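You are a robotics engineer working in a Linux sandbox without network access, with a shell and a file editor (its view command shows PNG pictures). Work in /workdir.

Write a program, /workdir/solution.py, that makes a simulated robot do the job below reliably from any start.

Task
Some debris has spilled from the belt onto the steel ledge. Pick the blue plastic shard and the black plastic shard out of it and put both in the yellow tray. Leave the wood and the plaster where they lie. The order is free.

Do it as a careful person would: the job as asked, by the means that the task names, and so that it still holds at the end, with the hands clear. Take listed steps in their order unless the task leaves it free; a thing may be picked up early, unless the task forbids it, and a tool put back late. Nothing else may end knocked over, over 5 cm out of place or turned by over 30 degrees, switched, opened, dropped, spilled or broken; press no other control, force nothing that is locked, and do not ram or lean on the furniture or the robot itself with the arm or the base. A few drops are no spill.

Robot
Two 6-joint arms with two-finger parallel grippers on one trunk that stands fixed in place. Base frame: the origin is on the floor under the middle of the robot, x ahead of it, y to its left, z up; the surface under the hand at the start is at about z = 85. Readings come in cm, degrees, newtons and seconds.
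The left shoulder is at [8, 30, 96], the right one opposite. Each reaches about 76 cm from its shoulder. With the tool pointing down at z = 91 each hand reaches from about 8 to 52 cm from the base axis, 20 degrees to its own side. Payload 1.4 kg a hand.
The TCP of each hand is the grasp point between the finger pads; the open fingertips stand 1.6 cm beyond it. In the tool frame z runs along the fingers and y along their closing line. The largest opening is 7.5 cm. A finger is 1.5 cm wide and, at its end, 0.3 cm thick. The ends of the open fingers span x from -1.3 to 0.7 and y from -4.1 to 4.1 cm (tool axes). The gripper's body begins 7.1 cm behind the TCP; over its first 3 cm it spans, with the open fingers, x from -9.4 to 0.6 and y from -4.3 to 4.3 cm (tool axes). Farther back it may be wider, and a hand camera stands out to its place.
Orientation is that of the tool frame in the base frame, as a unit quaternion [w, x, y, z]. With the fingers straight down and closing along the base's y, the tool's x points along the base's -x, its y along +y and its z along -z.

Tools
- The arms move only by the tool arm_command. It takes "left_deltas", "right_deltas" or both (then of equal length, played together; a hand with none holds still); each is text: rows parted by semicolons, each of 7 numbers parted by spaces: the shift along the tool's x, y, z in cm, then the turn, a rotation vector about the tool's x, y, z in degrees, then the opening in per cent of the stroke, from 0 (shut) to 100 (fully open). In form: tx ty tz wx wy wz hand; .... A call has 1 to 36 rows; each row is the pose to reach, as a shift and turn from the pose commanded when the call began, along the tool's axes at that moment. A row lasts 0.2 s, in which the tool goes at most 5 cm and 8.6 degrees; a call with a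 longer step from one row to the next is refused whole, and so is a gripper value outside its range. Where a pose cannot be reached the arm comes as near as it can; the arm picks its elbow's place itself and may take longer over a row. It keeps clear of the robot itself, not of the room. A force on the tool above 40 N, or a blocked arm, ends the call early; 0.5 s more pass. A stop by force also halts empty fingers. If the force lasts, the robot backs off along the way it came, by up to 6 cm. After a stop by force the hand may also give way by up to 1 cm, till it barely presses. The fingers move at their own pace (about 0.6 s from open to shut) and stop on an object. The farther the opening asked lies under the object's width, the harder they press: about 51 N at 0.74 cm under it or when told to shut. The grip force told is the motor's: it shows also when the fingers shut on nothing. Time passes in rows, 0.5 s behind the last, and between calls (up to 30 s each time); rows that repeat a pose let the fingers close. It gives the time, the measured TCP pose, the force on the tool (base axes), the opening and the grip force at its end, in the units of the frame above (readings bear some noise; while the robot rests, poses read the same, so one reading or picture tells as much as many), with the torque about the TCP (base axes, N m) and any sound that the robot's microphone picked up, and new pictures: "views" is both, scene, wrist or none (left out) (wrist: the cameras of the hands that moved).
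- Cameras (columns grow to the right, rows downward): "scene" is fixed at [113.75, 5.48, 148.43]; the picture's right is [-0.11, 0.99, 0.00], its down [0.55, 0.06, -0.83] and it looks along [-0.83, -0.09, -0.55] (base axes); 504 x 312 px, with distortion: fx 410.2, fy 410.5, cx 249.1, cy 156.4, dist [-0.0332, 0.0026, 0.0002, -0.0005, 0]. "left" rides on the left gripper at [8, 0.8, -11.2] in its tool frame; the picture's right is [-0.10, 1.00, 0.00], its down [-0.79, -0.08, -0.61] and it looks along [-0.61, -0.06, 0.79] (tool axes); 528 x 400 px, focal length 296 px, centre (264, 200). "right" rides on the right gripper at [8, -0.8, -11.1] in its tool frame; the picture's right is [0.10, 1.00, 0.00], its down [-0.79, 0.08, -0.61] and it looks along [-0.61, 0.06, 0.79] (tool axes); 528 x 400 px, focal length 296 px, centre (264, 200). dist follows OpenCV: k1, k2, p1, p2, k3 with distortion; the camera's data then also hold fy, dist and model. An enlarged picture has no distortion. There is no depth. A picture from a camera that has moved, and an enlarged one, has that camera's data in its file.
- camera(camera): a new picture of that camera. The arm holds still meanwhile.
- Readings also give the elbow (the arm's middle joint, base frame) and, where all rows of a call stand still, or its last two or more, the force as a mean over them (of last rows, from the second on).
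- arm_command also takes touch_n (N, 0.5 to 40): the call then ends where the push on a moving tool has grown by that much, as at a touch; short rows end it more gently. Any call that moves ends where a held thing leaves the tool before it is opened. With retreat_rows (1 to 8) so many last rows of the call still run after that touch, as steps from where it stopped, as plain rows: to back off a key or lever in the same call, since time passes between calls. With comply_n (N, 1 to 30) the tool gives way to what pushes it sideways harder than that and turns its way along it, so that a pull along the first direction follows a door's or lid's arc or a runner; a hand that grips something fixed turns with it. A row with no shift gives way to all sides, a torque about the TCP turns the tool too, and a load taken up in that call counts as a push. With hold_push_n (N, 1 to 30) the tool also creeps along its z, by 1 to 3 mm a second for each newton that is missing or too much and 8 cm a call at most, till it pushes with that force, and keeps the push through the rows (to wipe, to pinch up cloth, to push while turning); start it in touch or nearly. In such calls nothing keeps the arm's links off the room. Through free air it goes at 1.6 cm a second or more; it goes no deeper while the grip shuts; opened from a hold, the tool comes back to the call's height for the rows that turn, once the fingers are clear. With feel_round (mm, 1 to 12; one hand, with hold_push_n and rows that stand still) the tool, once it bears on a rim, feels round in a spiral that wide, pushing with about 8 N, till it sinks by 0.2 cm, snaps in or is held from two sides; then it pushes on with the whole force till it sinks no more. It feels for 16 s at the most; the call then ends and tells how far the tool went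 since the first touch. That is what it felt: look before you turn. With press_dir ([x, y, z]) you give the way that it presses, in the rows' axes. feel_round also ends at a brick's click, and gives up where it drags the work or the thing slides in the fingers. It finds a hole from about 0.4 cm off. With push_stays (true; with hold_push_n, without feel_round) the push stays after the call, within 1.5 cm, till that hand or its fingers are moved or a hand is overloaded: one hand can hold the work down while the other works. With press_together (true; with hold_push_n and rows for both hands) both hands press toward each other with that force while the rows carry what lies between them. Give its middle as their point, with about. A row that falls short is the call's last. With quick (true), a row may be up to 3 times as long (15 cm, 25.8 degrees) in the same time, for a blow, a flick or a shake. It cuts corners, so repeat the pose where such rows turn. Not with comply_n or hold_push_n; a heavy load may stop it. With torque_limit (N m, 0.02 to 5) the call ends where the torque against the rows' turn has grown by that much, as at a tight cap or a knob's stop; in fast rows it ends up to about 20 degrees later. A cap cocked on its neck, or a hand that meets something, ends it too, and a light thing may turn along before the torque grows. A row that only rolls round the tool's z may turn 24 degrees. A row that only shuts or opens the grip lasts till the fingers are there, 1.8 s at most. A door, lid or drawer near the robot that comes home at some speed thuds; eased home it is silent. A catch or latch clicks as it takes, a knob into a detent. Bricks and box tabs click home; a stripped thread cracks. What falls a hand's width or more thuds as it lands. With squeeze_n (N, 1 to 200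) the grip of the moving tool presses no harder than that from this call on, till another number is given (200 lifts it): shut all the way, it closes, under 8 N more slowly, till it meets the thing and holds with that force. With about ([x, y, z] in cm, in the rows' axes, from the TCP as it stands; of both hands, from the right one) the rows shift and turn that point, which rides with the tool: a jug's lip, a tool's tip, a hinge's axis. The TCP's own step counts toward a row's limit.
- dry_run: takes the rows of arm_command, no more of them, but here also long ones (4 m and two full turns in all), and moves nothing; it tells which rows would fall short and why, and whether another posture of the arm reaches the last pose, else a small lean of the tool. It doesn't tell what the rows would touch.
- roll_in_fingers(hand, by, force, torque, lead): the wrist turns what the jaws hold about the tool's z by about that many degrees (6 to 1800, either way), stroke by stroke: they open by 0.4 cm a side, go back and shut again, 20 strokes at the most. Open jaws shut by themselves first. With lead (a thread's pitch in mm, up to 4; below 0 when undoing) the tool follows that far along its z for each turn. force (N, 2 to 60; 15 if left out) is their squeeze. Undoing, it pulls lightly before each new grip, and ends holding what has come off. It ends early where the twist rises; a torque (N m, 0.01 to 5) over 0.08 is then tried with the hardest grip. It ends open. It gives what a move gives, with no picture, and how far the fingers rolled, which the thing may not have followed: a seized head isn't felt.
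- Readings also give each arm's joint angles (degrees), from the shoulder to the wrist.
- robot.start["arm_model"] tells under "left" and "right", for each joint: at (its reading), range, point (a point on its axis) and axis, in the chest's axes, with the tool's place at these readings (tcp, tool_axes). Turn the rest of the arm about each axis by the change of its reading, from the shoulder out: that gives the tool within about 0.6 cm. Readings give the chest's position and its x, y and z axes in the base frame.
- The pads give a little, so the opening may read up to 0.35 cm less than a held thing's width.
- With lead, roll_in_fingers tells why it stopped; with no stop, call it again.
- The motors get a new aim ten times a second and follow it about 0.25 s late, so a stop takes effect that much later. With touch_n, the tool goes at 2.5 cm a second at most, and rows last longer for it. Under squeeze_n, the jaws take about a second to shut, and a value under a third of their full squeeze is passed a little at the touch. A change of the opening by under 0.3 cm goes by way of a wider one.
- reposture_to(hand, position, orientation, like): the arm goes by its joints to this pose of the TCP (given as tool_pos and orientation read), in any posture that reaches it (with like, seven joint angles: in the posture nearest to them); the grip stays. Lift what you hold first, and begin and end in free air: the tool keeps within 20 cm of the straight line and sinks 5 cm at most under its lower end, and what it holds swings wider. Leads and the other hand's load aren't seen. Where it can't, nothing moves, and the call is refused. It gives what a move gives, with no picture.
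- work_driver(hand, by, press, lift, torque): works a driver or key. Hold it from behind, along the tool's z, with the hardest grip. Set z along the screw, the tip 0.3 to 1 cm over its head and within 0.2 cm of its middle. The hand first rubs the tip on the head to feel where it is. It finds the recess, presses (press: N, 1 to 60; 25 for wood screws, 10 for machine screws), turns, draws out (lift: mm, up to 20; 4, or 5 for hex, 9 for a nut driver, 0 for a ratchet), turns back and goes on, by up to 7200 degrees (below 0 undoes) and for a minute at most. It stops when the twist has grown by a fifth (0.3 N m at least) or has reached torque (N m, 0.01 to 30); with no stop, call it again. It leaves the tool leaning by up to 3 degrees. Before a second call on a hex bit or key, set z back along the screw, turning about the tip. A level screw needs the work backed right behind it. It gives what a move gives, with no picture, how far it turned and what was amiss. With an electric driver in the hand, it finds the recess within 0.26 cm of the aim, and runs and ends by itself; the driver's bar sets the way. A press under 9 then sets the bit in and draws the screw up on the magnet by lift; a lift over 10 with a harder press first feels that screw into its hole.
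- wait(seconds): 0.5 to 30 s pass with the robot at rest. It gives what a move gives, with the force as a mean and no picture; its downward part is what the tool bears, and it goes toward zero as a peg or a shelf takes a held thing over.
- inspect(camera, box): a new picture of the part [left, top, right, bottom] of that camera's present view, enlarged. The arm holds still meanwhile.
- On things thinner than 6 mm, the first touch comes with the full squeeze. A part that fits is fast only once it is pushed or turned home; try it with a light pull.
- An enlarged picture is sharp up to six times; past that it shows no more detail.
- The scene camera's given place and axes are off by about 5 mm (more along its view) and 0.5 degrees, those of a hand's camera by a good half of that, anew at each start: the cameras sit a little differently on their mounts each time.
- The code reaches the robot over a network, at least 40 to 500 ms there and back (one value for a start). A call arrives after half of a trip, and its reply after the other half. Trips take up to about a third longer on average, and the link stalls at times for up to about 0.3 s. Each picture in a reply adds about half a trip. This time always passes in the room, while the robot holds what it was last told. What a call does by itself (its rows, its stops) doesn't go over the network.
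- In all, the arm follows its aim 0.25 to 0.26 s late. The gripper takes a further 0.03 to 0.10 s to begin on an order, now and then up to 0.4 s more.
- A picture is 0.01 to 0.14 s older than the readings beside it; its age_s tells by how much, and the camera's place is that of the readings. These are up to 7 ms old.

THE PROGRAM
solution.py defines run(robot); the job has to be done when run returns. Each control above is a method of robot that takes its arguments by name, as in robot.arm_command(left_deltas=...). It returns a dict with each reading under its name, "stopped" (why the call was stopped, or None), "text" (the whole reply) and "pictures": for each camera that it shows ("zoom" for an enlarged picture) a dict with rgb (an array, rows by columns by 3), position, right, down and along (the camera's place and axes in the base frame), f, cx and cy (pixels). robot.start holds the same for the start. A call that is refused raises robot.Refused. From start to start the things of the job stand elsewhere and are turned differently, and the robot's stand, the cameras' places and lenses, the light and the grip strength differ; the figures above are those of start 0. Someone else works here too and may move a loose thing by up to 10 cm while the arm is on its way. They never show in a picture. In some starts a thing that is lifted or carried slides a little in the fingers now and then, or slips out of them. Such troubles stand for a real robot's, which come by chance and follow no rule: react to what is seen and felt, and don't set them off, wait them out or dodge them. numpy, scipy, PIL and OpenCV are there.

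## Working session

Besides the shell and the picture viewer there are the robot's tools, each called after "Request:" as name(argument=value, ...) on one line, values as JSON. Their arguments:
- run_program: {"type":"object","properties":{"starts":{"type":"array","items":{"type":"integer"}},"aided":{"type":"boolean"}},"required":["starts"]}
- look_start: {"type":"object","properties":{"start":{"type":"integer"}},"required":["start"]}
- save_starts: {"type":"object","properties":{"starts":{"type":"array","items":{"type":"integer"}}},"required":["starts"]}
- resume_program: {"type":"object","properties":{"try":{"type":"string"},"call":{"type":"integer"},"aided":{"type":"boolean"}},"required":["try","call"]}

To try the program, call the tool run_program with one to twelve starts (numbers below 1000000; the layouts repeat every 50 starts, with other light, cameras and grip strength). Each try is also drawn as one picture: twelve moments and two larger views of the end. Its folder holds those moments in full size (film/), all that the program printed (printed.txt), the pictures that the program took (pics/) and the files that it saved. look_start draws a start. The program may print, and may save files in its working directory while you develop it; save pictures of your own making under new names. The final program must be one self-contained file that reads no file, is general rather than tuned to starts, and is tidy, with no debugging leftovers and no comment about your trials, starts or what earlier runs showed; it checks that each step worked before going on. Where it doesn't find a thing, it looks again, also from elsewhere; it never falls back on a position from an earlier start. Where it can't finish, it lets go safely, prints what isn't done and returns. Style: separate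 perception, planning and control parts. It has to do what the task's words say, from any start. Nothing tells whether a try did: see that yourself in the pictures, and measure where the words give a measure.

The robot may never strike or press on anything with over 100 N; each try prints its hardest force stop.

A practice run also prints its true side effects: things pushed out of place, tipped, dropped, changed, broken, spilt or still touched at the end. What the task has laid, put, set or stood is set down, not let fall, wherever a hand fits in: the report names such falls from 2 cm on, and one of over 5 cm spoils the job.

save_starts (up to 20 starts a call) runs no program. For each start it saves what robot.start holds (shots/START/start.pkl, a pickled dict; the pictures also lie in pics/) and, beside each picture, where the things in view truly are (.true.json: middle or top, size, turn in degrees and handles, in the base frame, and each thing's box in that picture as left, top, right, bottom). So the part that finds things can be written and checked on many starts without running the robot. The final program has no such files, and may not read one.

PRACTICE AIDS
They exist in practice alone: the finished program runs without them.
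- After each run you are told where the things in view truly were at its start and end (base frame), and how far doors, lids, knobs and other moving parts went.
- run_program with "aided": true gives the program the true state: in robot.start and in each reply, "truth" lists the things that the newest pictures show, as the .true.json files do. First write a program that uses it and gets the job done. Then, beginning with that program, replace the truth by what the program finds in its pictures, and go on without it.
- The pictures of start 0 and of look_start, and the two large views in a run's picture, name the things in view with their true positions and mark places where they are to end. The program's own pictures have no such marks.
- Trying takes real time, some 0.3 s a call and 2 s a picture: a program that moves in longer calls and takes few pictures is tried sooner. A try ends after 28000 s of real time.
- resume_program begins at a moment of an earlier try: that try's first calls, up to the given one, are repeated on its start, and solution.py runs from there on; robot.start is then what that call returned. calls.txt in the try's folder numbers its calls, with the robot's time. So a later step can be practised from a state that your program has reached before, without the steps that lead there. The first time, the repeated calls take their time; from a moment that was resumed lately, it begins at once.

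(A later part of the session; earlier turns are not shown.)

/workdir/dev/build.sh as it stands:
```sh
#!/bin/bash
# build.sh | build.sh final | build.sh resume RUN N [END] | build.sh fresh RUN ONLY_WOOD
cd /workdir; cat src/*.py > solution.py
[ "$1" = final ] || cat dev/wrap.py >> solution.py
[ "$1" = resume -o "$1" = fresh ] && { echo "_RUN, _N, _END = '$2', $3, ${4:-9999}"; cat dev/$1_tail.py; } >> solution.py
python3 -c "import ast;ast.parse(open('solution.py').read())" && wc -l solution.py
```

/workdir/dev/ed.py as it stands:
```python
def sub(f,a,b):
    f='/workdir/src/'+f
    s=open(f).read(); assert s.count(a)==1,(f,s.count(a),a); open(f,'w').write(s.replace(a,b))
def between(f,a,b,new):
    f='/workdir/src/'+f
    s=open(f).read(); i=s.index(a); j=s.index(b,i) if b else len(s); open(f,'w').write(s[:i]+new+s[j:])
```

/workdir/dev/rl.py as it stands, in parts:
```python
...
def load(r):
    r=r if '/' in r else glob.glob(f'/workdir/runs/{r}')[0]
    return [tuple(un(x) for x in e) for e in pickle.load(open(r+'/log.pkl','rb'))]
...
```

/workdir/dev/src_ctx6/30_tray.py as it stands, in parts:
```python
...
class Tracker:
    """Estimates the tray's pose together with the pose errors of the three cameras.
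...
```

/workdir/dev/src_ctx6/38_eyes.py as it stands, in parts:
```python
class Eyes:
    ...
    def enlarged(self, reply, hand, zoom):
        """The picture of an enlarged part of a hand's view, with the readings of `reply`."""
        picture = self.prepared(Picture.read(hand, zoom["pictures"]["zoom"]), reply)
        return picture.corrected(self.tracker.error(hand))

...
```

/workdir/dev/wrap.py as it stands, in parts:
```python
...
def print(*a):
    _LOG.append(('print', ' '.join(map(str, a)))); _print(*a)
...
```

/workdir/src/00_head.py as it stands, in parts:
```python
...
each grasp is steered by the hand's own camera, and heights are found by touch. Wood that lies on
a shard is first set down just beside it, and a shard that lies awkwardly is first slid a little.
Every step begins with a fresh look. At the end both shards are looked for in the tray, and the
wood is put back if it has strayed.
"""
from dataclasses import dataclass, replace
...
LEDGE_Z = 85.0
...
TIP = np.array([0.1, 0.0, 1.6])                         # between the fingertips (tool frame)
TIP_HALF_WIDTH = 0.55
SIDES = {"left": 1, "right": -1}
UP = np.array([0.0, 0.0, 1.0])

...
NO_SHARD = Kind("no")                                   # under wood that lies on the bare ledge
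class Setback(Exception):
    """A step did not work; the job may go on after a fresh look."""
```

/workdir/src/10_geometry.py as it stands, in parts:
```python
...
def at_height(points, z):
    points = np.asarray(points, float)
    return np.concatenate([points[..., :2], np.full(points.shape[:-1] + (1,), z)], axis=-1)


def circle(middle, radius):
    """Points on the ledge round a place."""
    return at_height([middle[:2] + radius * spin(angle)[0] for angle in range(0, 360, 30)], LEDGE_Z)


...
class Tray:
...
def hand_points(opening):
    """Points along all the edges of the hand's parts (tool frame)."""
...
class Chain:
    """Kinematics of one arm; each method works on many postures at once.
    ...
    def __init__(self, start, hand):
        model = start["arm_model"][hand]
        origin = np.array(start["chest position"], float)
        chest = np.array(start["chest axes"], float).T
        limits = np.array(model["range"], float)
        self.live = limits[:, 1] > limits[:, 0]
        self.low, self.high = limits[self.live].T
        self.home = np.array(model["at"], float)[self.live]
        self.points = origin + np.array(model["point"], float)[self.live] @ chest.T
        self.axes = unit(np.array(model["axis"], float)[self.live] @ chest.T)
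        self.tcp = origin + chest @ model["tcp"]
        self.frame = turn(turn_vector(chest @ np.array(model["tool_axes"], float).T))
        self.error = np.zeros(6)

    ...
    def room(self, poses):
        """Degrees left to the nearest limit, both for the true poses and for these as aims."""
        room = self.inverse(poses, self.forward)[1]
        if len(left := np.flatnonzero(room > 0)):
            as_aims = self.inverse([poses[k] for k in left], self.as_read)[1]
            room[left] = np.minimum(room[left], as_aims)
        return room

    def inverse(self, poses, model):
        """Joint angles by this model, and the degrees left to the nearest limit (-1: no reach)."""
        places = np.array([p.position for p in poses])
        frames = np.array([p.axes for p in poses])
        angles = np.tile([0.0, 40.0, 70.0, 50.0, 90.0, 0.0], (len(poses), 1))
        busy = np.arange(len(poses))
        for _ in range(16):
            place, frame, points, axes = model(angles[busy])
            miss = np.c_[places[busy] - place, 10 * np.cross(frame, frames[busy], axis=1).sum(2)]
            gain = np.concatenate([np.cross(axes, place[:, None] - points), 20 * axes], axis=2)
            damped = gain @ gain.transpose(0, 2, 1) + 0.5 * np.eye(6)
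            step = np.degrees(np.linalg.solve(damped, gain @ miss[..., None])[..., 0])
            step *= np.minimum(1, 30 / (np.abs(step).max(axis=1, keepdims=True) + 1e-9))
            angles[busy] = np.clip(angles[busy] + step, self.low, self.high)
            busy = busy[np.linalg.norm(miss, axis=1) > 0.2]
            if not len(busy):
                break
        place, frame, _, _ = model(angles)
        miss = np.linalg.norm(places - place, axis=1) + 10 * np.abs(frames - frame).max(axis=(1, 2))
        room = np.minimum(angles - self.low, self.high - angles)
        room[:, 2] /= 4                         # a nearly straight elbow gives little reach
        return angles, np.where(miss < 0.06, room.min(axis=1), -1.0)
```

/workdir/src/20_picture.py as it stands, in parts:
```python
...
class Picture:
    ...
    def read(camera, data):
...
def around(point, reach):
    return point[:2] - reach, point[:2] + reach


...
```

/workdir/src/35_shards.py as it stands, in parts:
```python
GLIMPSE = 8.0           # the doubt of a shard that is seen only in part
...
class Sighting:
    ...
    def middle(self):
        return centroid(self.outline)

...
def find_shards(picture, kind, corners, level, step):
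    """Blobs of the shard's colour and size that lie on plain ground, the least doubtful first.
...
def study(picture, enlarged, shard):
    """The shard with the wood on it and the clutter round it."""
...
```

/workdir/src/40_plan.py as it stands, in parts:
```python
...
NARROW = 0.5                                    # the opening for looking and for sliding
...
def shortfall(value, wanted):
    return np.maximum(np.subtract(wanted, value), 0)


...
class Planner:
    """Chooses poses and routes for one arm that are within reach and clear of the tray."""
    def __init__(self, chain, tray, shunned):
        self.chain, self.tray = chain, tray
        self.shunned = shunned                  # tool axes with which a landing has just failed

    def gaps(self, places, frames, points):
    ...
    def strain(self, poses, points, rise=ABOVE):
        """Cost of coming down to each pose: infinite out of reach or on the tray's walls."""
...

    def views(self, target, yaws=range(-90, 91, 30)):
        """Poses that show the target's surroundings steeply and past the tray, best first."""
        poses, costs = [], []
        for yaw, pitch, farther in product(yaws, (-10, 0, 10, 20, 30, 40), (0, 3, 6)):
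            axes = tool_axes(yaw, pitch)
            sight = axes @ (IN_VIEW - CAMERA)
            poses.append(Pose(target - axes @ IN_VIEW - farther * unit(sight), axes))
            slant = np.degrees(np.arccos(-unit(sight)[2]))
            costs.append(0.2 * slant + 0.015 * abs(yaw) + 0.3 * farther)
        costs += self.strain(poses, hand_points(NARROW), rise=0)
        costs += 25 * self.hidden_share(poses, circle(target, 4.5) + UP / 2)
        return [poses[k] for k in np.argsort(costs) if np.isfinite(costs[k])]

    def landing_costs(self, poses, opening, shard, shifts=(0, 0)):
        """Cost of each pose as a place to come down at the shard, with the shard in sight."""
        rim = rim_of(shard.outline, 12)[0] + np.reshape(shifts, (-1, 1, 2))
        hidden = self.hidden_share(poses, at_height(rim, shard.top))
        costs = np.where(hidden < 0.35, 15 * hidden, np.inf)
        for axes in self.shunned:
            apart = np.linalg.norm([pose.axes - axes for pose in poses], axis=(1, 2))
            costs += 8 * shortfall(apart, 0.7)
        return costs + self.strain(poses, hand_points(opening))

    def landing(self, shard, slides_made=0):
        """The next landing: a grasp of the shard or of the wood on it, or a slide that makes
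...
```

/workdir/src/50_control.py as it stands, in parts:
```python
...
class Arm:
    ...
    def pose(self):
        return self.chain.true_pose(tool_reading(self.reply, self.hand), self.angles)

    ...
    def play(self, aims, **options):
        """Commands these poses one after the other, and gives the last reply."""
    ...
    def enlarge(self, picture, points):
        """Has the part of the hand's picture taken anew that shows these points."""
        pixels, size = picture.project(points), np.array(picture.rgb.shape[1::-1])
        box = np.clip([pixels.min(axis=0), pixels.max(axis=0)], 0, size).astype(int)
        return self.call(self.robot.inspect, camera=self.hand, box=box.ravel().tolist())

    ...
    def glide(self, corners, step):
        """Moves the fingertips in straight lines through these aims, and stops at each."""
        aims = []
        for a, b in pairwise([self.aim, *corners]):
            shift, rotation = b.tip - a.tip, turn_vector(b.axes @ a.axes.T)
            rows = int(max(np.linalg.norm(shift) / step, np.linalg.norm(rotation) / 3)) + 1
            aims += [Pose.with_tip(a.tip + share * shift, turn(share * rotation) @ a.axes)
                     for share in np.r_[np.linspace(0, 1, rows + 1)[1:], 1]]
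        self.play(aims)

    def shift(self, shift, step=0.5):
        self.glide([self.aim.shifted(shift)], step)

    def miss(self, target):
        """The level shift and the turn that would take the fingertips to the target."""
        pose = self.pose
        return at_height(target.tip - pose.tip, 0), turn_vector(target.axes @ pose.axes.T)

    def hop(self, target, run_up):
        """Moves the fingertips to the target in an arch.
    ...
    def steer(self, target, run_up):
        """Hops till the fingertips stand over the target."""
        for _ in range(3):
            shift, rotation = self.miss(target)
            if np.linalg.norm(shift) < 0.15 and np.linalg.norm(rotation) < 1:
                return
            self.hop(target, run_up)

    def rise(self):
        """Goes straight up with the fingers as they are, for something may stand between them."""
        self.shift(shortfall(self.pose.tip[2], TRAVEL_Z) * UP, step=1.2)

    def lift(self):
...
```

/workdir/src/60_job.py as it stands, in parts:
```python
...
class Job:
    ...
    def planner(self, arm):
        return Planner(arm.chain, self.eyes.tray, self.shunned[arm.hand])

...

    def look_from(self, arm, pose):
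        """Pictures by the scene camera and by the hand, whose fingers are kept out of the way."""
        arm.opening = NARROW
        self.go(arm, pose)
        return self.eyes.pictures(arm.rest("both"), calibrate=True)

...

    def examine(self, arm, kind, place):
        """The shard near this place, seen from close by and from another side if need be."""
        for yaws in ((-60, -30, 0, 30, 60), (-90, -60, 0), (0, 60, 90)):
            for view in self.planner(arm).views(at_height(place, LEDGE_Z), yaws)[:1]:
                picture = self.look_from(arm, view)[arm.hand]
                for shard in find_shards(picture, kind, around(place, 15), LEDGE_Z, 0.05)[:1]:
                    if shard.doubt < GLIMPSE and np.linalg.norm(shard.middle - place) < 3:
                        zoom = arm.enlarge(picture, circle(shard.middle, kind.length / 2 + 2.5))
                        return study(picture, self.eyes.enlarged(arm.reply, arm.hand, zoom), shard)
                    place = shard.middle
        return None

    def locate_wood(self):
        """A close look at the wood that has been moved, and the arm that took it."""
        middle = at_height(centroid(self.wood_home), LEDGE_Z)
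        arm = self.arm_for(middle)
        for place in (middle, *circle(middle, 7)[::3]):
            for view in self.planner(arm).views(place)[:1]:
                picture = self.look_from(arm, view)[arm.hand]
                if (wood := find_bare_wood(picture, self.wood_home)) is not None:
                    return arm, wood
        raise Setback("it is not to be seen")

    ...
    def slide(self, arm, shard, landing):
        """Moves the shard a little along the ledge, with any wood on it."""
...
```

```bash
cd /workdir && python3 dev/rl.py 028_start75 103 162 | cut -c1-200
```

```text
103 244s play<follow<go l tip [61.35 30.28 95.28] lag [-0.2   0.06  0.45] [ 0.2 -0.2 -0.5] w 0.49 F -2.9    blue[67.4, 29.9, 85.1]-14 tray[64.6, 3.8, 88.7]1 black[55.5, -0.9, 85.8]4 wood[69.3, 29.0, 8
104 245s play<rest<look_from l tip [61.35 30.28 95.28] lag [-0.2   0.06  0.45] [ 0.2 -0.2 -0.5] w 0.49 F -1.5   
   study blue (array([67.23, 30.28]), array([7.7, 3.3]), 1.1, True)
   GRASP [67.25 31.08 85.3 ] y-0p40 op 0.5 SLIDE[-5.6 -2. ] cost 41.3 state [64.3  4.1  1.1  2.9  2.1 -1.8  0.1  0.1 -0.   5.7  0.7 -0.5  0.4 -0.3 -0.7]
106 255s play<follow<go l tip [67.19 30.83 89.59] lag [-0.06 -0.25  0.79] [-0.  -0.3 -0.4] w 0.49 F 0.7   
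107 256s play<rest<track l tip [67.19 30.83 89.58] lag [-0.06 -0.25  0.78] [-0.  -0.3 -0.4] w 0.49 F 0.4   
   refind (array([-0.79,  0.64]), -0.0)
108 260s play<glide<hop l tip [66.55 32.12 88.09] lag [0.03 0.16 0.78] [ 0.1 -0.5 -0.3] w 0.49 F 1.2   
109 261s play<rest<track l tip [66.54 32.12 88.08] lag [0.02 0.16 0.77] [ 0.1 -0.5 -0.3] w 0.49 F 2.5   
   refind (array([-0.02, -0.28]), -0.5)
110 264s play<glide<hop l tip [66.58 31.45 87.99] lag [0.14 0.17 0.69] [ 0.2 -0.7 -0.4] w 0.49 F 2.1   
111 266s play<glide<shift l tip [66.6  31.42 86.09] lag [0.17 0.14 1.07] [ 0.1 -0.9 -0.5] w 0.49 F 1.6   
112 267s play<glide<shift l tip [66.61 31.38 85.74] lag [0.18 0.1  1.07] [ 0.1 -0.9 -0.5] w 0.49 F 2.1   
113 268s play<glide<shift l tip [66.79 31.37 85.46] lag [0.36 0.09 1.15] [ 0.2 -1.3 -0.3] w 0.49 F -0.1    blue[67.5, 29.9, 85.1]-14 wood[69.4, 29.1, 85.5]-21
114 269s play<glide<shift l tip [67.03 31.4  85.45] lag [0.6  0.12 1.48] [ 0.2 -1.8 -0.4] w 0.49 F 2.1    blue[67.7, 29.9, 85.1]-14 wood[69.6, 29.1, 85.5]-21
115 270s play<glide<shift l tip [67.21 31.37 85.44] lag [0.78 0.09 1.83] [ 0.2 -2.4 -0.4] w 0.49 F 3.2    blue[67.8, 29.9, 85.1]-14 wood[69.7, 29.1, 85.5]-21
116 271s play<rest<track l tip [67.21 31.37 85.43] lag [0.78 0.09 1.82] [ 0.2 -2.4 -0.4] w 0.49 F 3.9    wood[69.8, 29.1, 85.5]-21
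   refind (array([-0.19,  0.06]), -0.3)
117 275s play<glide<hop l tip [65.43 31.47 86.95] lag [-0.05  0.06 -0.5 ] [ 0.2  0.6 -0.5] w 0.49 F 0.9    wood[69.7, 29.1, 85.5]-21
118 276s play<glide<shift l tip [65.27 31.48 85.82] lag [-0.21  0.07 -0.52] [ 0.2  0.6 -0.5] w 0.49 F -0.3   
119 277s play<glide<shift l tip [65.34 31.48 85.62] lag [-0.14  0.07 -0.37] [ 0.2  0.5 -0.5] w 0.49 F 0.0   
120 278s play<glide<shift l tip [65.49 31.5  85.47] lag [ 0.01  0.09 -0.17] [ 0.2  0.1 -0.5] w 0.49 F 0.2    blue[67.9, 29.9, 85.1]-14 wood[69.8, 29.1, 85.5]-21
121 279s play<glide<shift l tip [65.58 31.52 85.47] lag [0.1  0.11 0.17] [ 0.2 -0.2 -0.5] w 0.49 F 0.1    blue[68.0, 29.9, 85.1]-14 wood[69.9, 29.1, 85.5]-21
122 280s play<rest<track l tip [65.57 31.52 85.47] lag [0.09 0.11 0.17] [ 0.2 -0.2 -0.5] w 0.49 F 1.0    blue[67.9, 29.9, 85.1]-14
   refind (array([0.29, 0.  ]), 0.3)
123 284s play<glide<hop l tip [66.38 31.47 87.56] lag [-0.08  0.09  0.1 ] [-0.   0.1 -0.3] w 0.49 F 1.0    wood[69.8, 29.1, 85.5]-21
124 286s play<glide<shift l tip [66.41 31.38 86.2 ] lag [-0.06  0.    0.44] [ 0.1 -0.1 -0.3] w 0.49 F 1.8   
125 287s play<glide<shift l tip [66.54 31.43 86.05] lag [0.07 0.05 0.63] [ 0.  -0.5 -0.2] w 0.49 F 1.5   
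126 288s play<glide<shift l tip [66.62 31.41 86.03] lag [0.15 0.03 0.96] [ 0.  -0.8 -0.2] w 0.49 F 1.6   
127 288s play<rest<track l tip [66.62 31.41 86.02] lag [0.15 0.03 0.95] [ 0.  -0.8 -0.2] w 0.49 F 1.1   
   refind (array([-1.44,  0.12]), -0.7)
128 293s play<glide<hop l tip [64.93 31.61 87.7 ] lag [-0.04  0.03 -0.33] [-0.1  0.6 -0. ] w 0.49 F 0.9   
129 294s play<glide<shift l tip [65.04 31.61 86.88] lag [0.07 0.03 0.12] [-0.   0.  -0.1] w 0.49 F 0.7   
130 295s play<glide<shift l tip [65.06 31.6  86.75] lag [0.09 0.02 0.34] [ 0.  -0.2 -0.2] w 0.49 F 1.4   
131 296s play<glide<shift l tip [65.   31.62 86.44] lag [0.03 0.04 0.38] [ 0.  -0.1 -0.2] w 0.49 F 2.1   
132 297s play<glide<shift l tip [65.07 31.62 86.2 ] lag [0.1  0.04 0.49] [-0.  -0.3 -0.1] w 0.49 F 1.4   
133 298s play<glide<shift l tip [65.2  31.65 86.24] lag [0.23 0.07 0.89] [ 0.  -0.7 -0.2] w 0.49 F 1.9   
134 299s play<rest<track l tip [65.2  31.65 86.23] lag [0.23 0.07 0.88] [ 0.  -0.7 -0.2] w 0.49 F 1.5   
   refind (array([-0.6 ,  0.12]), 1.2)
135 303s play<glide<hop l tip [64.21 31.58 87.65] lag [-0.07 -0.09 -0.59] [-0.   0.9 -0.5] w 0.49 F 0.9   
   ('print', 'blue shard: the fingers do not come down where they should')
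136 307s play<follow<go l tip [61.88 30.31 95.25] lag [-0.    0.04  0.43] [ 0.1 -0.9 -0.3] w 0.49 F -2.7   
137 308s play<rest<look_from l tip [61.88 30.31 95.25] lag [-0.    0.04  0.43] [ 0.1 -0.9 -0.3] w 0.49 F -2.8   
   study blue (array([67.57, 30.25]), array([7.6, 3.3]), 1.2, True)
   GRASP [67.46 30.99 85.3 ] y30p40 op 0.5 SLIDE[-4.2 -1.5] cost 41.9 state [64.3  4.1  1.1  2.9  1.7 -1.8  0.1  0.1 -0.4  5.7  0.7 -0.5  0.4 -0.3 -0.7]
139 320s play<follow<go l tip [67.57 31.   89.8 ] lag [0.11 0.01 1.  ] [-0.  -0.7 -0.5] w 0.49 F 1.5   
140 321s play<rest<track l tip [67.57 30.99 89.8 ] lag [ 0.11 -0.    1.  ] [-0.1 -0.6 -0.5] w 0.49 F 2.1   
   refind (array([0.21, 0.18]), -0.9)
141 324s play<glide<hop l tip [67.49 31.23 87.31] lag [-0.08  0.06  0.  ] [-0.1  0.3 -0.3] w 0.49 F 1.2   
142 325s play<rest<track l tip [67.48 31.24 87.31] lag [-0.09  0.06  0.  ] [-0.   0.4 -0.3] w 0.49 F 1.7   
   refind (array([0.16, 0.05]), -0.4)
143 328s play<glide<hop l tip [67.78 31.37 86.89] lag [-0.16  0.21 -0.41] [ 0.1  0.8 -0.1] w 0.49 F 0.8   
144 332s play<glide<hop l tip [67.98 31.17 86.75] lag [-0.02  0.16 -0.55] [ 0.1  0.8 -0.1] w 0.49 F 1.1   
145 333s play<glide<shift l tip [68.02 31.15 85.74] lag [ 0.02  0.14 -0.51] [ 0.2  0.6 -0.1] w 0.49 F 2.0    blue[68.0, 29.9, 85.1]-14 wood[69.9, 29.1, 85.5]-21
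146 334s play<glide<shift l tip [68.12 31.18 85.69] lag [ 0.11  0.17 -0.2 ] [ 0.   0.1 -0.1] w 0.49 F 1.2    wood[70.0, 29.1, 85.5]-21
147 335s play<glide<shift l tip [68.25 31.25 85.7 ] lag [0.25 0.24 0.16] [ 0.  -0.4 -0. ] w 0.49 F 1.8    blue[68.2, 29.9, 85.1]-14 wood[70.1, 29.1, 85.5]-21
148 336s play<rest<track l tip [68.29 31.19 85.7 ] lag [0.29 0.18 0.16] [ 0.1 -0.4 -0.1] w 0.49 F 2.7   
   refind (array([-0.44, -0.3 ]), -0.7)
149 340s play<glide<hop l tip [66.99 30.94 86.8 ] lag [-0.14  0.2  -0.9 ] [ 0.   1.  -0.2] w 0.49 F 0.5   
150 341s play<glide<shift l tip [67.   30.82 86.26] lag [-0.12  0.08 -0.74] [ 0.1  0.9 -0.3] w 0.49 F -0.2   
151 342s play<glide<shift l tip [67.03 30.81 85.97] lag [-0.09  0.07 -0.68] [-0.1  0.9 -0.2] w 0.49 F -0.1   
152 343s play<glide<shift l tip [67.07 30.83 85.76] lag [-0.05  0.09 -0.55] [-0.   0.8 -0.2] w 0.49 F 0.8   
153 344s play<glide<shift l tip [67.19 30.83 85.67] lag [ 0.06  0.09 -0.29] [-0.   0.4 -0.2] w 0.49 F 0.7    wood[70.2, 29.1, 85.5]-21
154 345s play<glide<shift l tip [67.28 30.84 85.64] lag [0.15 0.1  0.04] [ 0.1 -0.1 -0.1] w 0.49 F 1.3    blue[68.4, 29.9, 85.1]-14 wood[70.3, 29.1, 85.5]-21
155 346s play<rest<track l tip [67.28 30.84 85.65] lag [0.15 0.1  0.05] [ 0.1 -0.1 -0.1] w 0.49 F 0.3   
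   refind (array([0.19, 0.  ]), -0.1)
156 347s play<glide<shift l tip [67.64 30.85 85.62] lag [0.51 0.11 0.72] [ 0.3 -1.2  0. ] w 0.49 F 2.9    blue[68.7, 29.9, 85.1]-14 wood[70.6, 29.1, 85.5]-21
157 350s play<glide<shift l tip [63.9  29.51 85.59] lag [0.97 0.3  0.69] [ 0.3 -2.1  0.2] w 0.49 F 1.7    blue[65.8, 29.0, 85.1]-13 wood[67.7, 28.2, 85.5]-19
158 352s play<glide<shift l tip [62.78 29.49 88.42] lag [-0.15  0.27 -1.18] [0.5 1.  0.1] w 0.49 F -2.5    blue[65.4, 29.0, 85.1]-13 wood[67.1, 28.2, 85.5]-19
159 355s play<follow<go l tip [62.05 29.06 93.13] lag [ 0.03 -0.2   0.37] [ 0.1 -0.8  0.4] w 0.49 F -2.1   
160 356s play<rest<look_from l tip [62.05 29.06 93.14] lag [ 0.03 -0.2   0.38] [ 0.1 -0.8  0.4] w 0.49 F -2.5   
   study blue (array([65.13, 29.44]), array([7.5, 3.3]), 0.3, True)
   GRASP [64.91 30.16 85.3 ] y-0p35 op 0.5 SLIDE[-3.5 -1.3] cost 39.6 state [64.3  4.2  1.1  2.9  1.6 -1.8  0.2  0.1 -0.4  5.7  0.7 -0.6  0.5 -0.3 -0.7]
162 369s play<follow<go l tip [65.   29.91 89.48] lag [ 0.09 -0.24  0.68] [ 0.4 -0.4  0.1] w 0.49 F 2.1   
```

View /workdir/dev/m1.png

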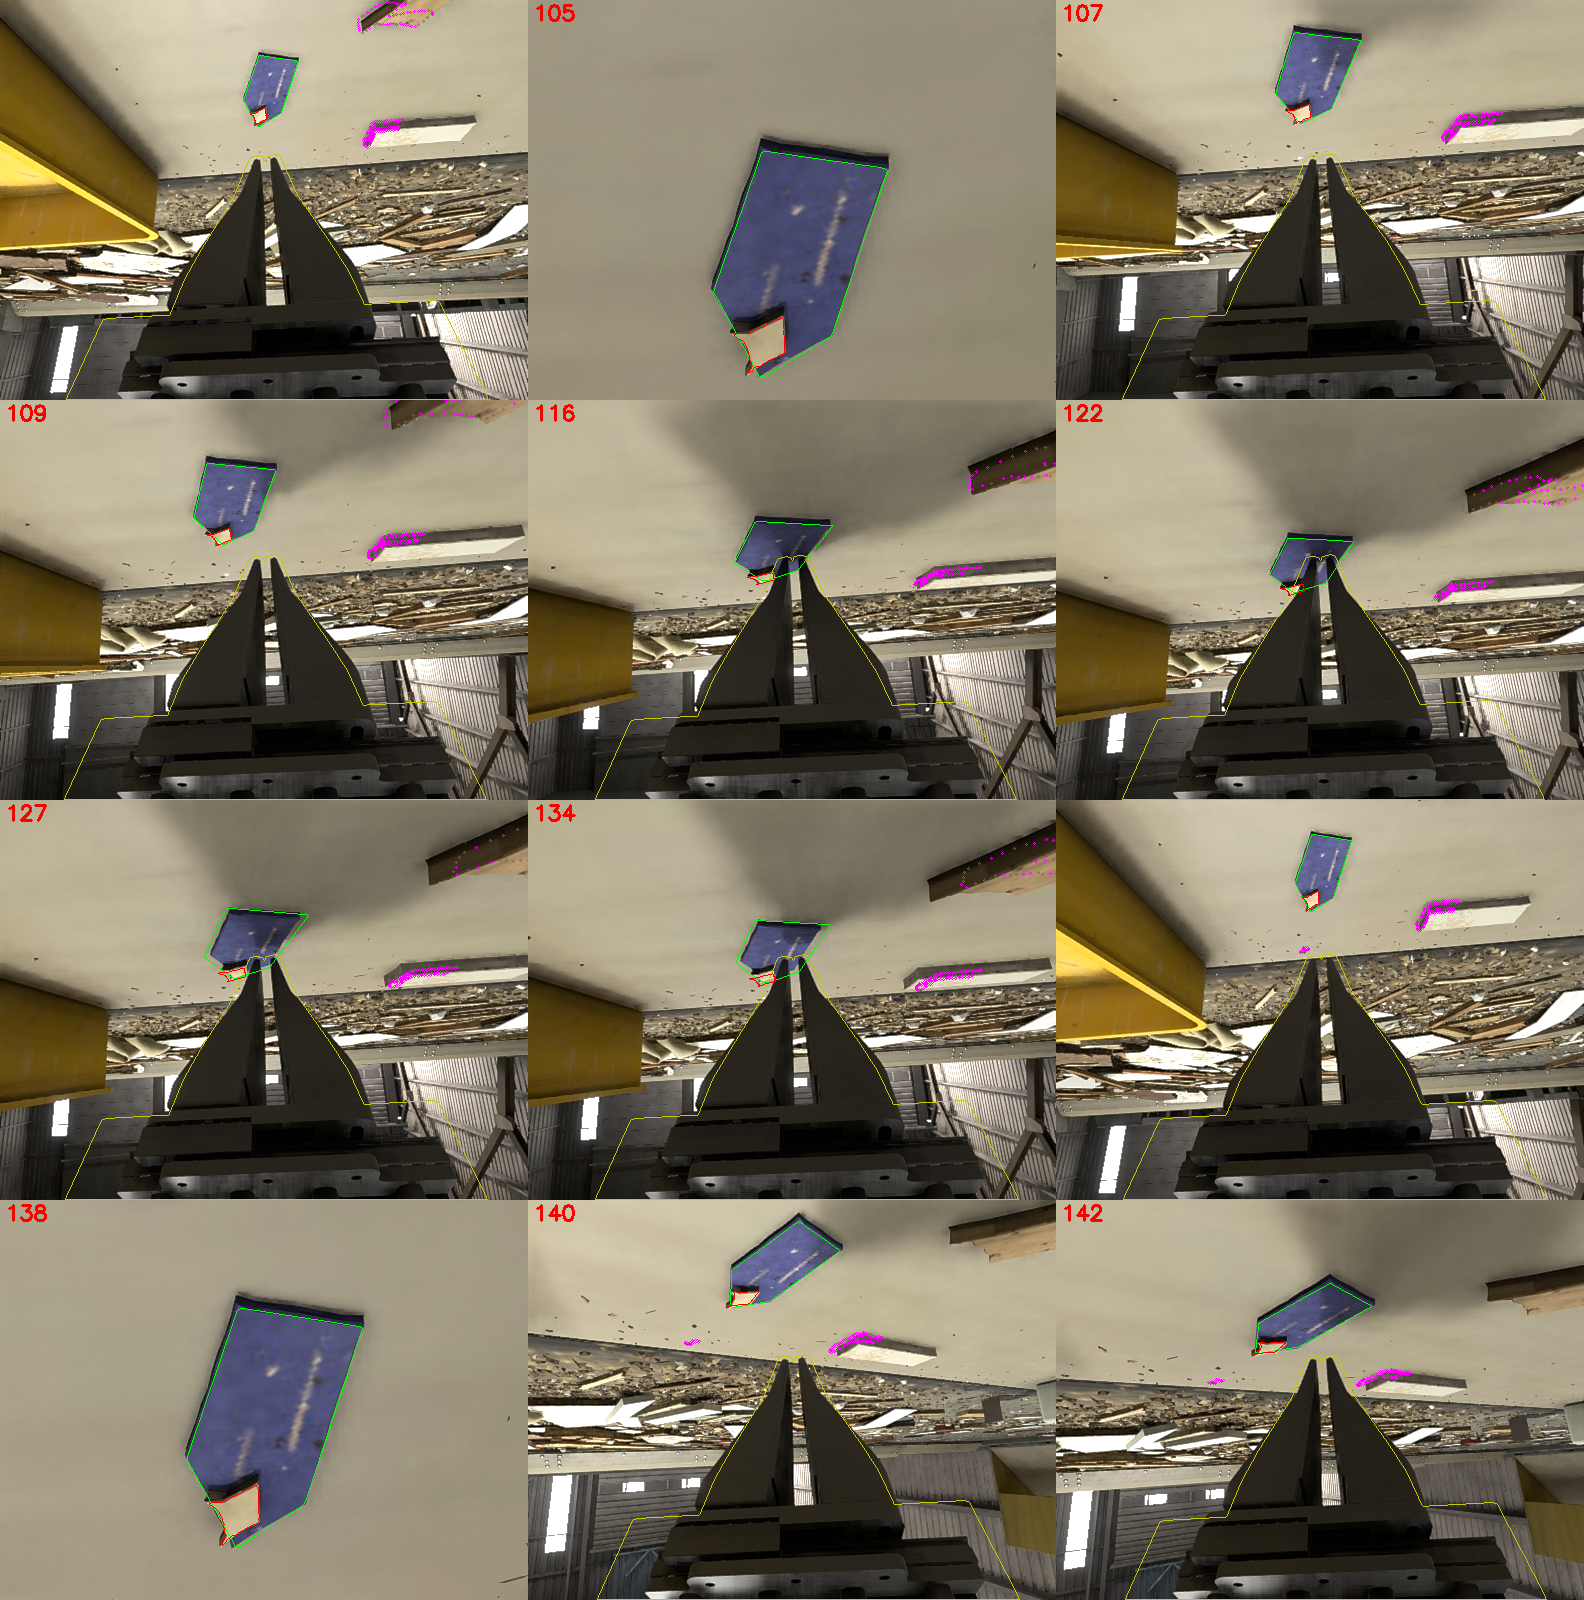

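```bash
cd /workdir && cp -r src dev/src_ctx7 && cat dev/ed.py && cat > /tmp/e1.py <<'E'
exec(open('/workdir/dev/ed.py').read())
sub('00_head.py','''TIP_HALF_WIDTH = 0.55
''','''TIP_HALF_WIDTH = 0.55
ELBOW, LEAST_BEND = 2, 15.0                             # the controller never straightens it
''')
sub('00_head.py','''a shard is first set down just beside it, and a shard that lies awkwardly is first slid a little.
Every step begins with a fresh look. At the end both shards are looked for in the tray, and the
wood is put back if it has strayed.
''','''a shard is first set down just beside it, and a shard that lies awkwardly is first slid or turned
a little. Every step begins with a fresh look. At the end both shards are looked for in the tray,
and the wood is put back if it has strayed.
''')
sub('10_geometry.py','''        self.low, self.high = limits[self.live].T
''','''        self.low, self.high = limits[self.live].T
        self.low[ELBOW] = max(self.low[ELBOW], LEAST_BEND)
''')
sub('10_geometry.py','''        room[:, 2] /= 4                         # a nearly straight elbow gives little reach
''','''        room[:, ELBOW] /= 3                     # a nearly straight elbow gives little reach
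''')
sub('50_control.py','''        """Moves the fingertips in straight lines through these aims, and stops at each."""
''','''        """Moves the fingertips in straight lines through these aims, and stops at each.

        Where one on the way is out of reach, they go straight on to the last.
        """
''')
sub('50_control.py','''                     for share in np.r_[np.linspace(0, 1, rows + 1)[1:], 1]]
        self.play(aims)
''','''                     for share in np.r_[np.linspace(0, 1, rows + 1)[1:], 1]]
        self.play(aims)
        if self.aim is not aims[-1] and len(corners) > 1:
            self.glide(corners[-1:], step)
''')
sub('50_control.py','''                return
            self.hop(target, run_up)

''','''                return
            self.hop(target, run_up)
        if np.linalg.norm(self.miss(target)[0]) > 0.9:
            raise Setback("the hand does not get to its place")

''')
sub('40_plan.py','''        self.shunned = shunned                  # tool axes with which a landing has just failed
''','''        self.shunned = shunned                  # tool axes that have just been tried in vain
''')
sub('40_plan.py','''    def views(self, target, yaws=range(-90, 91, 30)):
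''','''    def repetition(self, poses, reach):
        """Cost of each pose for having much the same axes as one that was tried in vain."""
        frames = np.array([pose.axes for pose in poses])
        return sum(8 * shortfall(np.linalg.norm(frames - axes, axis=(1, 2)), reach)
                   for axes in self.shunned)

    def views(self, target):
''')
sub('40_plan.py','''        for yaw, pitch, farther in product(yaws, (-10, 0, 10, 20, 30, 40), (0, 3, 6)):
''','''        for yaw, pitch, farther in product(range(-90, 91, 30), range(-10, 41, 10), (0, 3, 6)):
''')
sub('40_plan.py','''        costs += self.strain(poses, hand_points(NARROW), rise=0)
''','''        costs += self.strain(poses, hand_points(NARROW), rise=0) + self.repetition(poses, 1.4)
''')
sub('40_plan.py','''        costs = np.where(hidden < 0.35, 15 * hidden, np.inf)
        for axes in self.shunned:
            apart = np.linalg.norm([pose.axes - axes for pose in poses], axis=(1, 2))
            costs += 8 * shortfall(apart, 0.7)
''','''        costs = np.where(hidden < 0.35, 15 * hidden, np.inf) + self.repetition(poses, 0.7)
''')
between('60_job.py','    def examine(self','    def locate_wood','''    def examine(self, arm, kind, place):
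        """The shard near this place, seen from close by and from other sides if need be."""
        in_vain = []
        for _ in range(3):
            for view in self.views(arm, place, in_vain)[:1]:
                picture = self.look_from(arm, view)[arm.hand]
                found = find_shards(picture, kind, around(place, 15), LEDGE_Z, 0.05)
                near = not found or np.linalg.norm(found[0].middle - place) < 3
                if found:
                    place = found[0].middle
                if found and near and found[0].doubt < GLIMPSE:
                    zoom = arm.enlarge(picture, circle(place, kind.length / 2 + 2.5))
                    return study(picture, self.eyes.enlarged(arm.reply, arm.hand, zoom), found[0])
                if near:
                    in_vain.append(view.axes)
        return None

''')
sub('60_job.py','''            for view in self.planner(arm).views(place)[:1]:
''','''            for view in self.views(arm, place)[:1]:
''')
sub('60_job.py','''    def look_from(self, arm, pose):
''','''    def views(self, arm, place, in_vain=()):
        return Planner(arm.chain, self.eyes.tray, in_vain).views(at_height(place, LEDGE_Z))

    def look_from(self, arm, pose):
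''')
E
python3 /tmp/e1.py; grep -n '.\{101,\}' src/*.py; sed -n '/def views(self, arm/,/def locate_wood/p' src/60_job.py; cat dev/t31.py
```

```text
def sub(f,a,b):
    f='/workdir/src/'+f
    s=open(f).read(); assert s.count(a)==1,(f,s.count(a),a); open(f,'w').write(s.replace(a,b))
def between(f,a,b,new):
    f='/workdir/src/'+f
    s=open(f).read(); i=s.index(a); j=s.index(b,i) if b else len(s); open(f,'w').write(s[:i]+new+s[j:])
    def views(self, arm, place, in_vain=()):
        return Planner(arm.chain, self.eyes.tray, in_vain).views(at_height(place, LEDGE_Z))

    def look_from(self, arm, pose):
        """Pictures by the scene camera and by the hand, whose fingers are kept out of the way."""
        arm.opening = NARROW
        self.go(arm, pose)
        return self.eyes.pictures(arm.rest("both"), calibrate=True)

    def survey(self):
        """Looks over the ledge with each hand, from other places each time, and notes leads."""
        stations, pictures = next(self.surveys), []
        for hand in SIDES:
            arm = self.engage(hand)
            for numbers in stations:
                for pose in self.planner(arm).raised(station(hand, *numbers))[:1]:
                    pictures += self.look_from(arm, pose).values()
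        for kind in SHARDS:
            found = [shard for picture in pictures
                     for shard in find_shards(picture, kind, WORK_AREA, LEDGE_Z, 0.1)]
            self.leads[kind] = best_supported(found)

    def locate(self, kind):
        """A close look at a shard, and the arm that took it."""
        if not self.leads[kind]:
            self.survey()
        while self.leads[kind]:
            place = self.leads[kind].pop(0)
            arm = self.arm_for(place)
            if (shard := self.examine(arm, kind, place)) is not None:
                self.leads[kind].insert(0, shard.middle)
                return arm, shard
        raise Setback("it is not to be seen")

    def examine(self, arm, kind, place):
        """The shard near this place, seen from close by and from other sides if need be."""
        in_vain = []
        for _ in range(3):
            for view in self.views(arm, place, in_vain)[:1]:
                picture = self.look_from(arm, view)[arm.hand]
                found = find_shards(picture, kind, around(place, 15), LEDGE_Z, 0.05)
                near = not found or np.linalg.norm(found[0].middle - place) < 3
                if found:
                    place = found[0].middle
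                if found and near and found[0].doubt < GLIMPSE:
                    zoom = arm.enlarge(picture, circle(place, kind.length / 2 + 2.5))
                    return study(picture, self.eyes.enlarged(arm.reply, arm.hand, zoom), found[0])
                if near:
                    in_vain.append(view.axes)
        return None

    def locate_wood(self):
__name__='y'; exec(open('/workdir/dev/t17.py').read())
L=load('/workdir/runs/'+sys.argv[1]); n=0
for e in L:
    if e[0]=='call': n=e[4]
    if e[0]=='>home_in': state=e[1][3]
    if e[0]=='study' and e[2].kind.colour=='blue':
        p,z,s0=e[1]; sh=study(p,z,s0); ch=Chain(L[0][3],'left'); ch.error=state[Tracker.SLOTS['left']]; t=time.time()
        pl=Planner(ch,Tray(state[:2],state[2]),[]); g=pl.landing(sh)
        print(n,sh.middle.round(1),round(heading(sh.outline)),sh.wood is not None, g and (g.pose.tip.round(1),yp(g.pose),g.slide,g.on_top,round(g.cost,1)),round(time.time()-t))
        if g and g.slide is not None and not g.on_top: print('   ',[(x.pose.tip.round(1),x.slide.round(1),round(x.cost,1)) for x in pl.nudges(sh)])
```

```bash
cd /workdir && cat > /tmp/e2.py <<'E'
exec(open('/workdir/dev/ed.py').read())
between('60_job.py','                near = not found or','    def locate_wood','''                if found and np.linalg.norm(found[0].middle - place) > 3:
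                    place = found[0].middle
                elif found and found[0].doubt < GLIMPSE:
                    zoom = arm.enlarge(picture, circle(found[0].middle, kind.length / 2 + 2.5))
                    return study(picture, self.eyes.enlarged(arm.reply, arm.hand, zoom), found[0])
                else:
                    in_vain.append(view.axes)
        return None

''')
E
python3 /tmp/e2.py; grep -n '.\{101,\}' src/*.py; cat dev/t17.py | head -30; cat > dev/t35.py <<'E'
# planner on all logged sightings: logged choice against the present one
__name__='y'; exec(open('/workdir/dev/rl.py').read())
def yp(p): return f"y{np.degrees(np.arctan2(-p.axes[0,1],p.axes[1,1])):.0f}p{np.degrees(np.arcsin(-p.axes[2,0])):.0f}"
def d(g): return g and f"{yp(g.pose)} {'' if g.slide is None else g.slide.round(1)} c{g.cost:.0f}"
for r in sys.argv[1:]:
    L=load(r); n=0; made={}
    for e in L:
        if e[0]=='call': n=e[4]
        if e[0]=='>home_in':
            h,sh,g,state=e[1]
            if sh.kind is NO_SHARD: continue
            ch=Chain(L[0][3],h); ch.error=state[Tracker.SLOTS[h]]
            pl=Planner(ch,Tray(state[:2],state[2]),[]); k=made.get(sh.kind,0)
            new=pl.landing(sh,k); made[sh.kind]=k+(g.slide is not None)
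            v=pl.views(at_height(sh.middle,85)); pl.shunned=[v[0].axes]; v2=pl.views(at_height(sh.middle,85)); pl.shunned.append(v2[0].axes); v3=pl.views(at_height(sh.middle,85))
            print(r,n,sh.kind.colour,sh.middle.round(1),'W' if sh.wood is not None else ' ',d(g),'->',d(new),'| views',yp(v[0]),yp(v2[0]),yp(v3[0]),flush=True)
E
nproc; for r in 028_start28 028_start25 028_start22 028_start78; do (python3 dev/t35.py $r > /tmp/o_$r.txt 2>&1 &) ; done; sleep 200; cat /tmp/o_028*
```

```text
# planner on logged sightings: simulate the steps
__name__='x'; exec(open('/workdir/dev/rl.py').read())
def yp(p): return f"y{np.degrees(np.arctan2(-p.axes[0,1],p.axes[1,1])):.0f}p{np.degrees(np.arcsin(-p.axes[2,0])):.0f}r{np.degrees(np.arcsin(p.axes[2,1])):.0f}"
def dense(P): return rim_of(hull(P),20)[0]
def simulate(pl,sh):
    out=''; first=sh; t0=time.time()
    for n in range(8):
        g=pl.landing(sh)
        if g is None: return out+' NONE'
        if g.slide is not None:
            out+=f' SLIDE{g.slide.round(0)}{yp(g.pose)}c{g.cost:.0f}'; sh=replace(sh,outline=sh.outline+.75*g.slide,wood=None if sh.wood is None else sh.wood+.75*g.slide)
        elif sh.wood is not None:
            try: r=pl.wood_rest(sh,first.wood,g.pose,g.opening)
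            except Setback as s: return out+f' wood {yp(g.pose)} {s}'
            w=sh.wood+(r.tip-g.pose.tip)[:2]; out+=f' wood {yp(g.pose)}c{g.cost:.0f} rest {yp(r)} off{np.linalg.norm(centroid(w)-centroid(first.wood)):.1f}'; sh=replace(sh,wood=None,clutter=np.r_[sh.clutter,dense(w)])
        else: return out+f' grasp {yp(g.pose)}c{g.cost:.0f} {time.time()-t0:.0f}s'
    return out+' LOOP'
if __name__=='x' and 't17' in sys.argv[0]:
  for r in sorted(sum((glob.glob(f'/workdir/runs/{a}*') for a in sys.argv[1:]),[])):
    L=load(r); done=set()
    for e in L:
        if e[0]=='study': last=e
        if e[0]=='>home_in' and e[1][1].kind not in done:
            h,sh,g,state=e[1]; done.add(sh.kind); p,z,s0=last[1]; k=[k for k in SHARDS if k.colour==sh.kind.colour][0]
            sh=study(p,z,find_shards(p,k,around(s0.middle,15),85,.05)[0]); ch=Chain(L[0][3],h); ch.error=state[Tracker.SLOTS[h]]
            print(r[-7:],k.colour,simulate(Planner(ch,Tray(state[:2],state[2]),[]),sh),flush=True)
2
028_start22 19 black [ 52.5 -23.2]   y48p8  c1 -> y48p8  c1 | views y-0p20 y60p20 y-60p20
028_start22 50 blue [41.8 35.3] W y15p-0  c2 -> y15p-0  c2 | views y-60p-10 y90p-10 y-0p-0
028_start22 70 blue [41.7 35.5]   y-12p-4  c1 -> y-12p-4  c1 | views y-60p-10 y90p-10 y-0p-0
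028_start25 19 black [ 66.1 -19.4]   y-0p40 [-4.7 -0. ] c9 -> y-0p40 [-4.7 -0. ] c10 | views y-0p30 y-30p40 y30p40
028_start25 41 black [ 62.6 -19.3]   y-24p30  c7 -> y-24p30  c8 | views y-0p30 y60p40 y-30p40
028_start25 73 blue [66.3 30.1] W y-0p35 [-5.6 -2.1] c42 -> y-0p35 [-5.3 -0. ] c42 | views y-0p30 y-30p40 y30p40
028_start25 95 blue [63.2 29. ] W y-0p30 [-4.5 -0. ] c12 -> y-0p30 [-4.5 -0. ] c12 | views y-0p30 y-30p30 y30p30
028_start25 112 blue [60.5 29.2] W y-0p24 [-5.6 -0. ] c13 -> y-0p24 [-5.6 -0. ] c13 | views y-0p30 y-60p40 y60p40
028_start25 138 blue [56.9 29. ] W y-0p16 [-3.5 -1.3] c13 -> y-0p16 [-3.5 -1.3] c13 | views y-0p20 y-60p30 y60p30
028_start25 156 blue [54.9 28.2] W y-0p16  c32 -> y-0p16  c32 | views y-0p20 y-60p20 y60p20
028_start25 178 blue [55.  28.5]   y-0p8 [-0.4 -5.4] c8 -> y-0p8 [-0.4 -5.4] c8 | views y-0p20 y-60p20 y60p20
028_start25 195 blue [54.2 26.1]   y-0p8 [ 2.4 -4.9] c4 -> y-0p8 [ 2.4 -4.9] c4 | views y-0p20 y-60p20 y60p20
028_start25 212 blue [56.3 23.9]   y-0p16 [-4.   3.3] c23 -> y-0p16 [-4.   3.3] c23 | views y-0p20 y-60p20 y30p20
028_start25 228 blue [53.7 25.3]   y66p-0  c22 -> y66p-0  c22 | views y-0p20 y-60p20 y60p20
028_start28 19 black [57.1 -9.3]   y12p24  c3 -> y12p24  c4 | views y-0p30 y60p30 y-30p40
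028_start28 70 black [59.6 -8.4]   y6p30  c10 -> y12p30  c7 | views y-0p30 y60p40 y30p30
028_start28 105 blue [64.5 36. ] W y-30p40 [-4.9  1.8] c14 -> y-30p40 [-4.9  1.8] c14 | views y-0p30 y-30p40 y30p30
028_start28 128 blue [61.3 36.6] W y-30p30 [-4.5  1.7] c12 -> y-30p30 [-4.5  1.7] c12 | views y-0p30 y-30p30 y-0p40
028_start28 152 blue [58.4 37.5] W y-30p24 [-3.2  1.2] c12 -> y-30p24 [-3.2  1.2] c12 | views y-0p20 y-30p30 y30p20
028_start28 168 blue [57.  37.9] W y-15p24 [-4.3  3.6] c13 -> y-15p24 [-4.3  3.6] c13 | views y-0p20 y-60p40 y30p20
028_start28 192 blue [54.3 40.1] W y110p-4  c10 -> y110p-4  c10 | views y-0p20 y60p20 y-60p30
028_start28 212 blue [54.8 40.2]   y114p-0  c10 -> y114p-0  c10 | views y-0p20 y60p20 y-60p40
028_start78 19 black [57.2 -9. ]   y12p24  c4 -> y12p24  c4 | views y-0p30 y60p30 y-30p40
028_start78 56 blue [63.7 36.5] W y-30p40 [-4.2  1.5] c13 -> y-30p40 [-4.2  1.5] c13 | views y-0p30 y-30p40 y30p30
028_start78 77 blue [61.2 36.8] W y-30p30 [-4.9  1.8] c13 -> y-30p30 [-4.9  1.8] c13 | views y-0p30 y-30p30 y-0p40
028_start78 99 blue [58.  37.7] W y-30p24 [-3.2  1.2] c12 -> y-30p24 [-3.2  1.2] c12 | views y-0p20 y-60p40 y-0p20
028_start78 121 blue [56.4 37.9] W y-15p16 [-4.1  3.4] c13 -> y-15p24 [-4.2  1.5] c13 | views y-0p20 y-60p40 y30p20
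028_start78 142 blue [53.6 40.1] W y115p-0  c8 -> y115p-0  c8 | views y-0p20 y60p20 y-60p30
028_start78 162 blue [54.1 40.2]   y114p-0  c10 -> y114p-0  c9 | views y-0p20 y60p20 y-60p30
```

```bash
cd /workdir && dev/build.sh
```

```text
1963 solution.py
```

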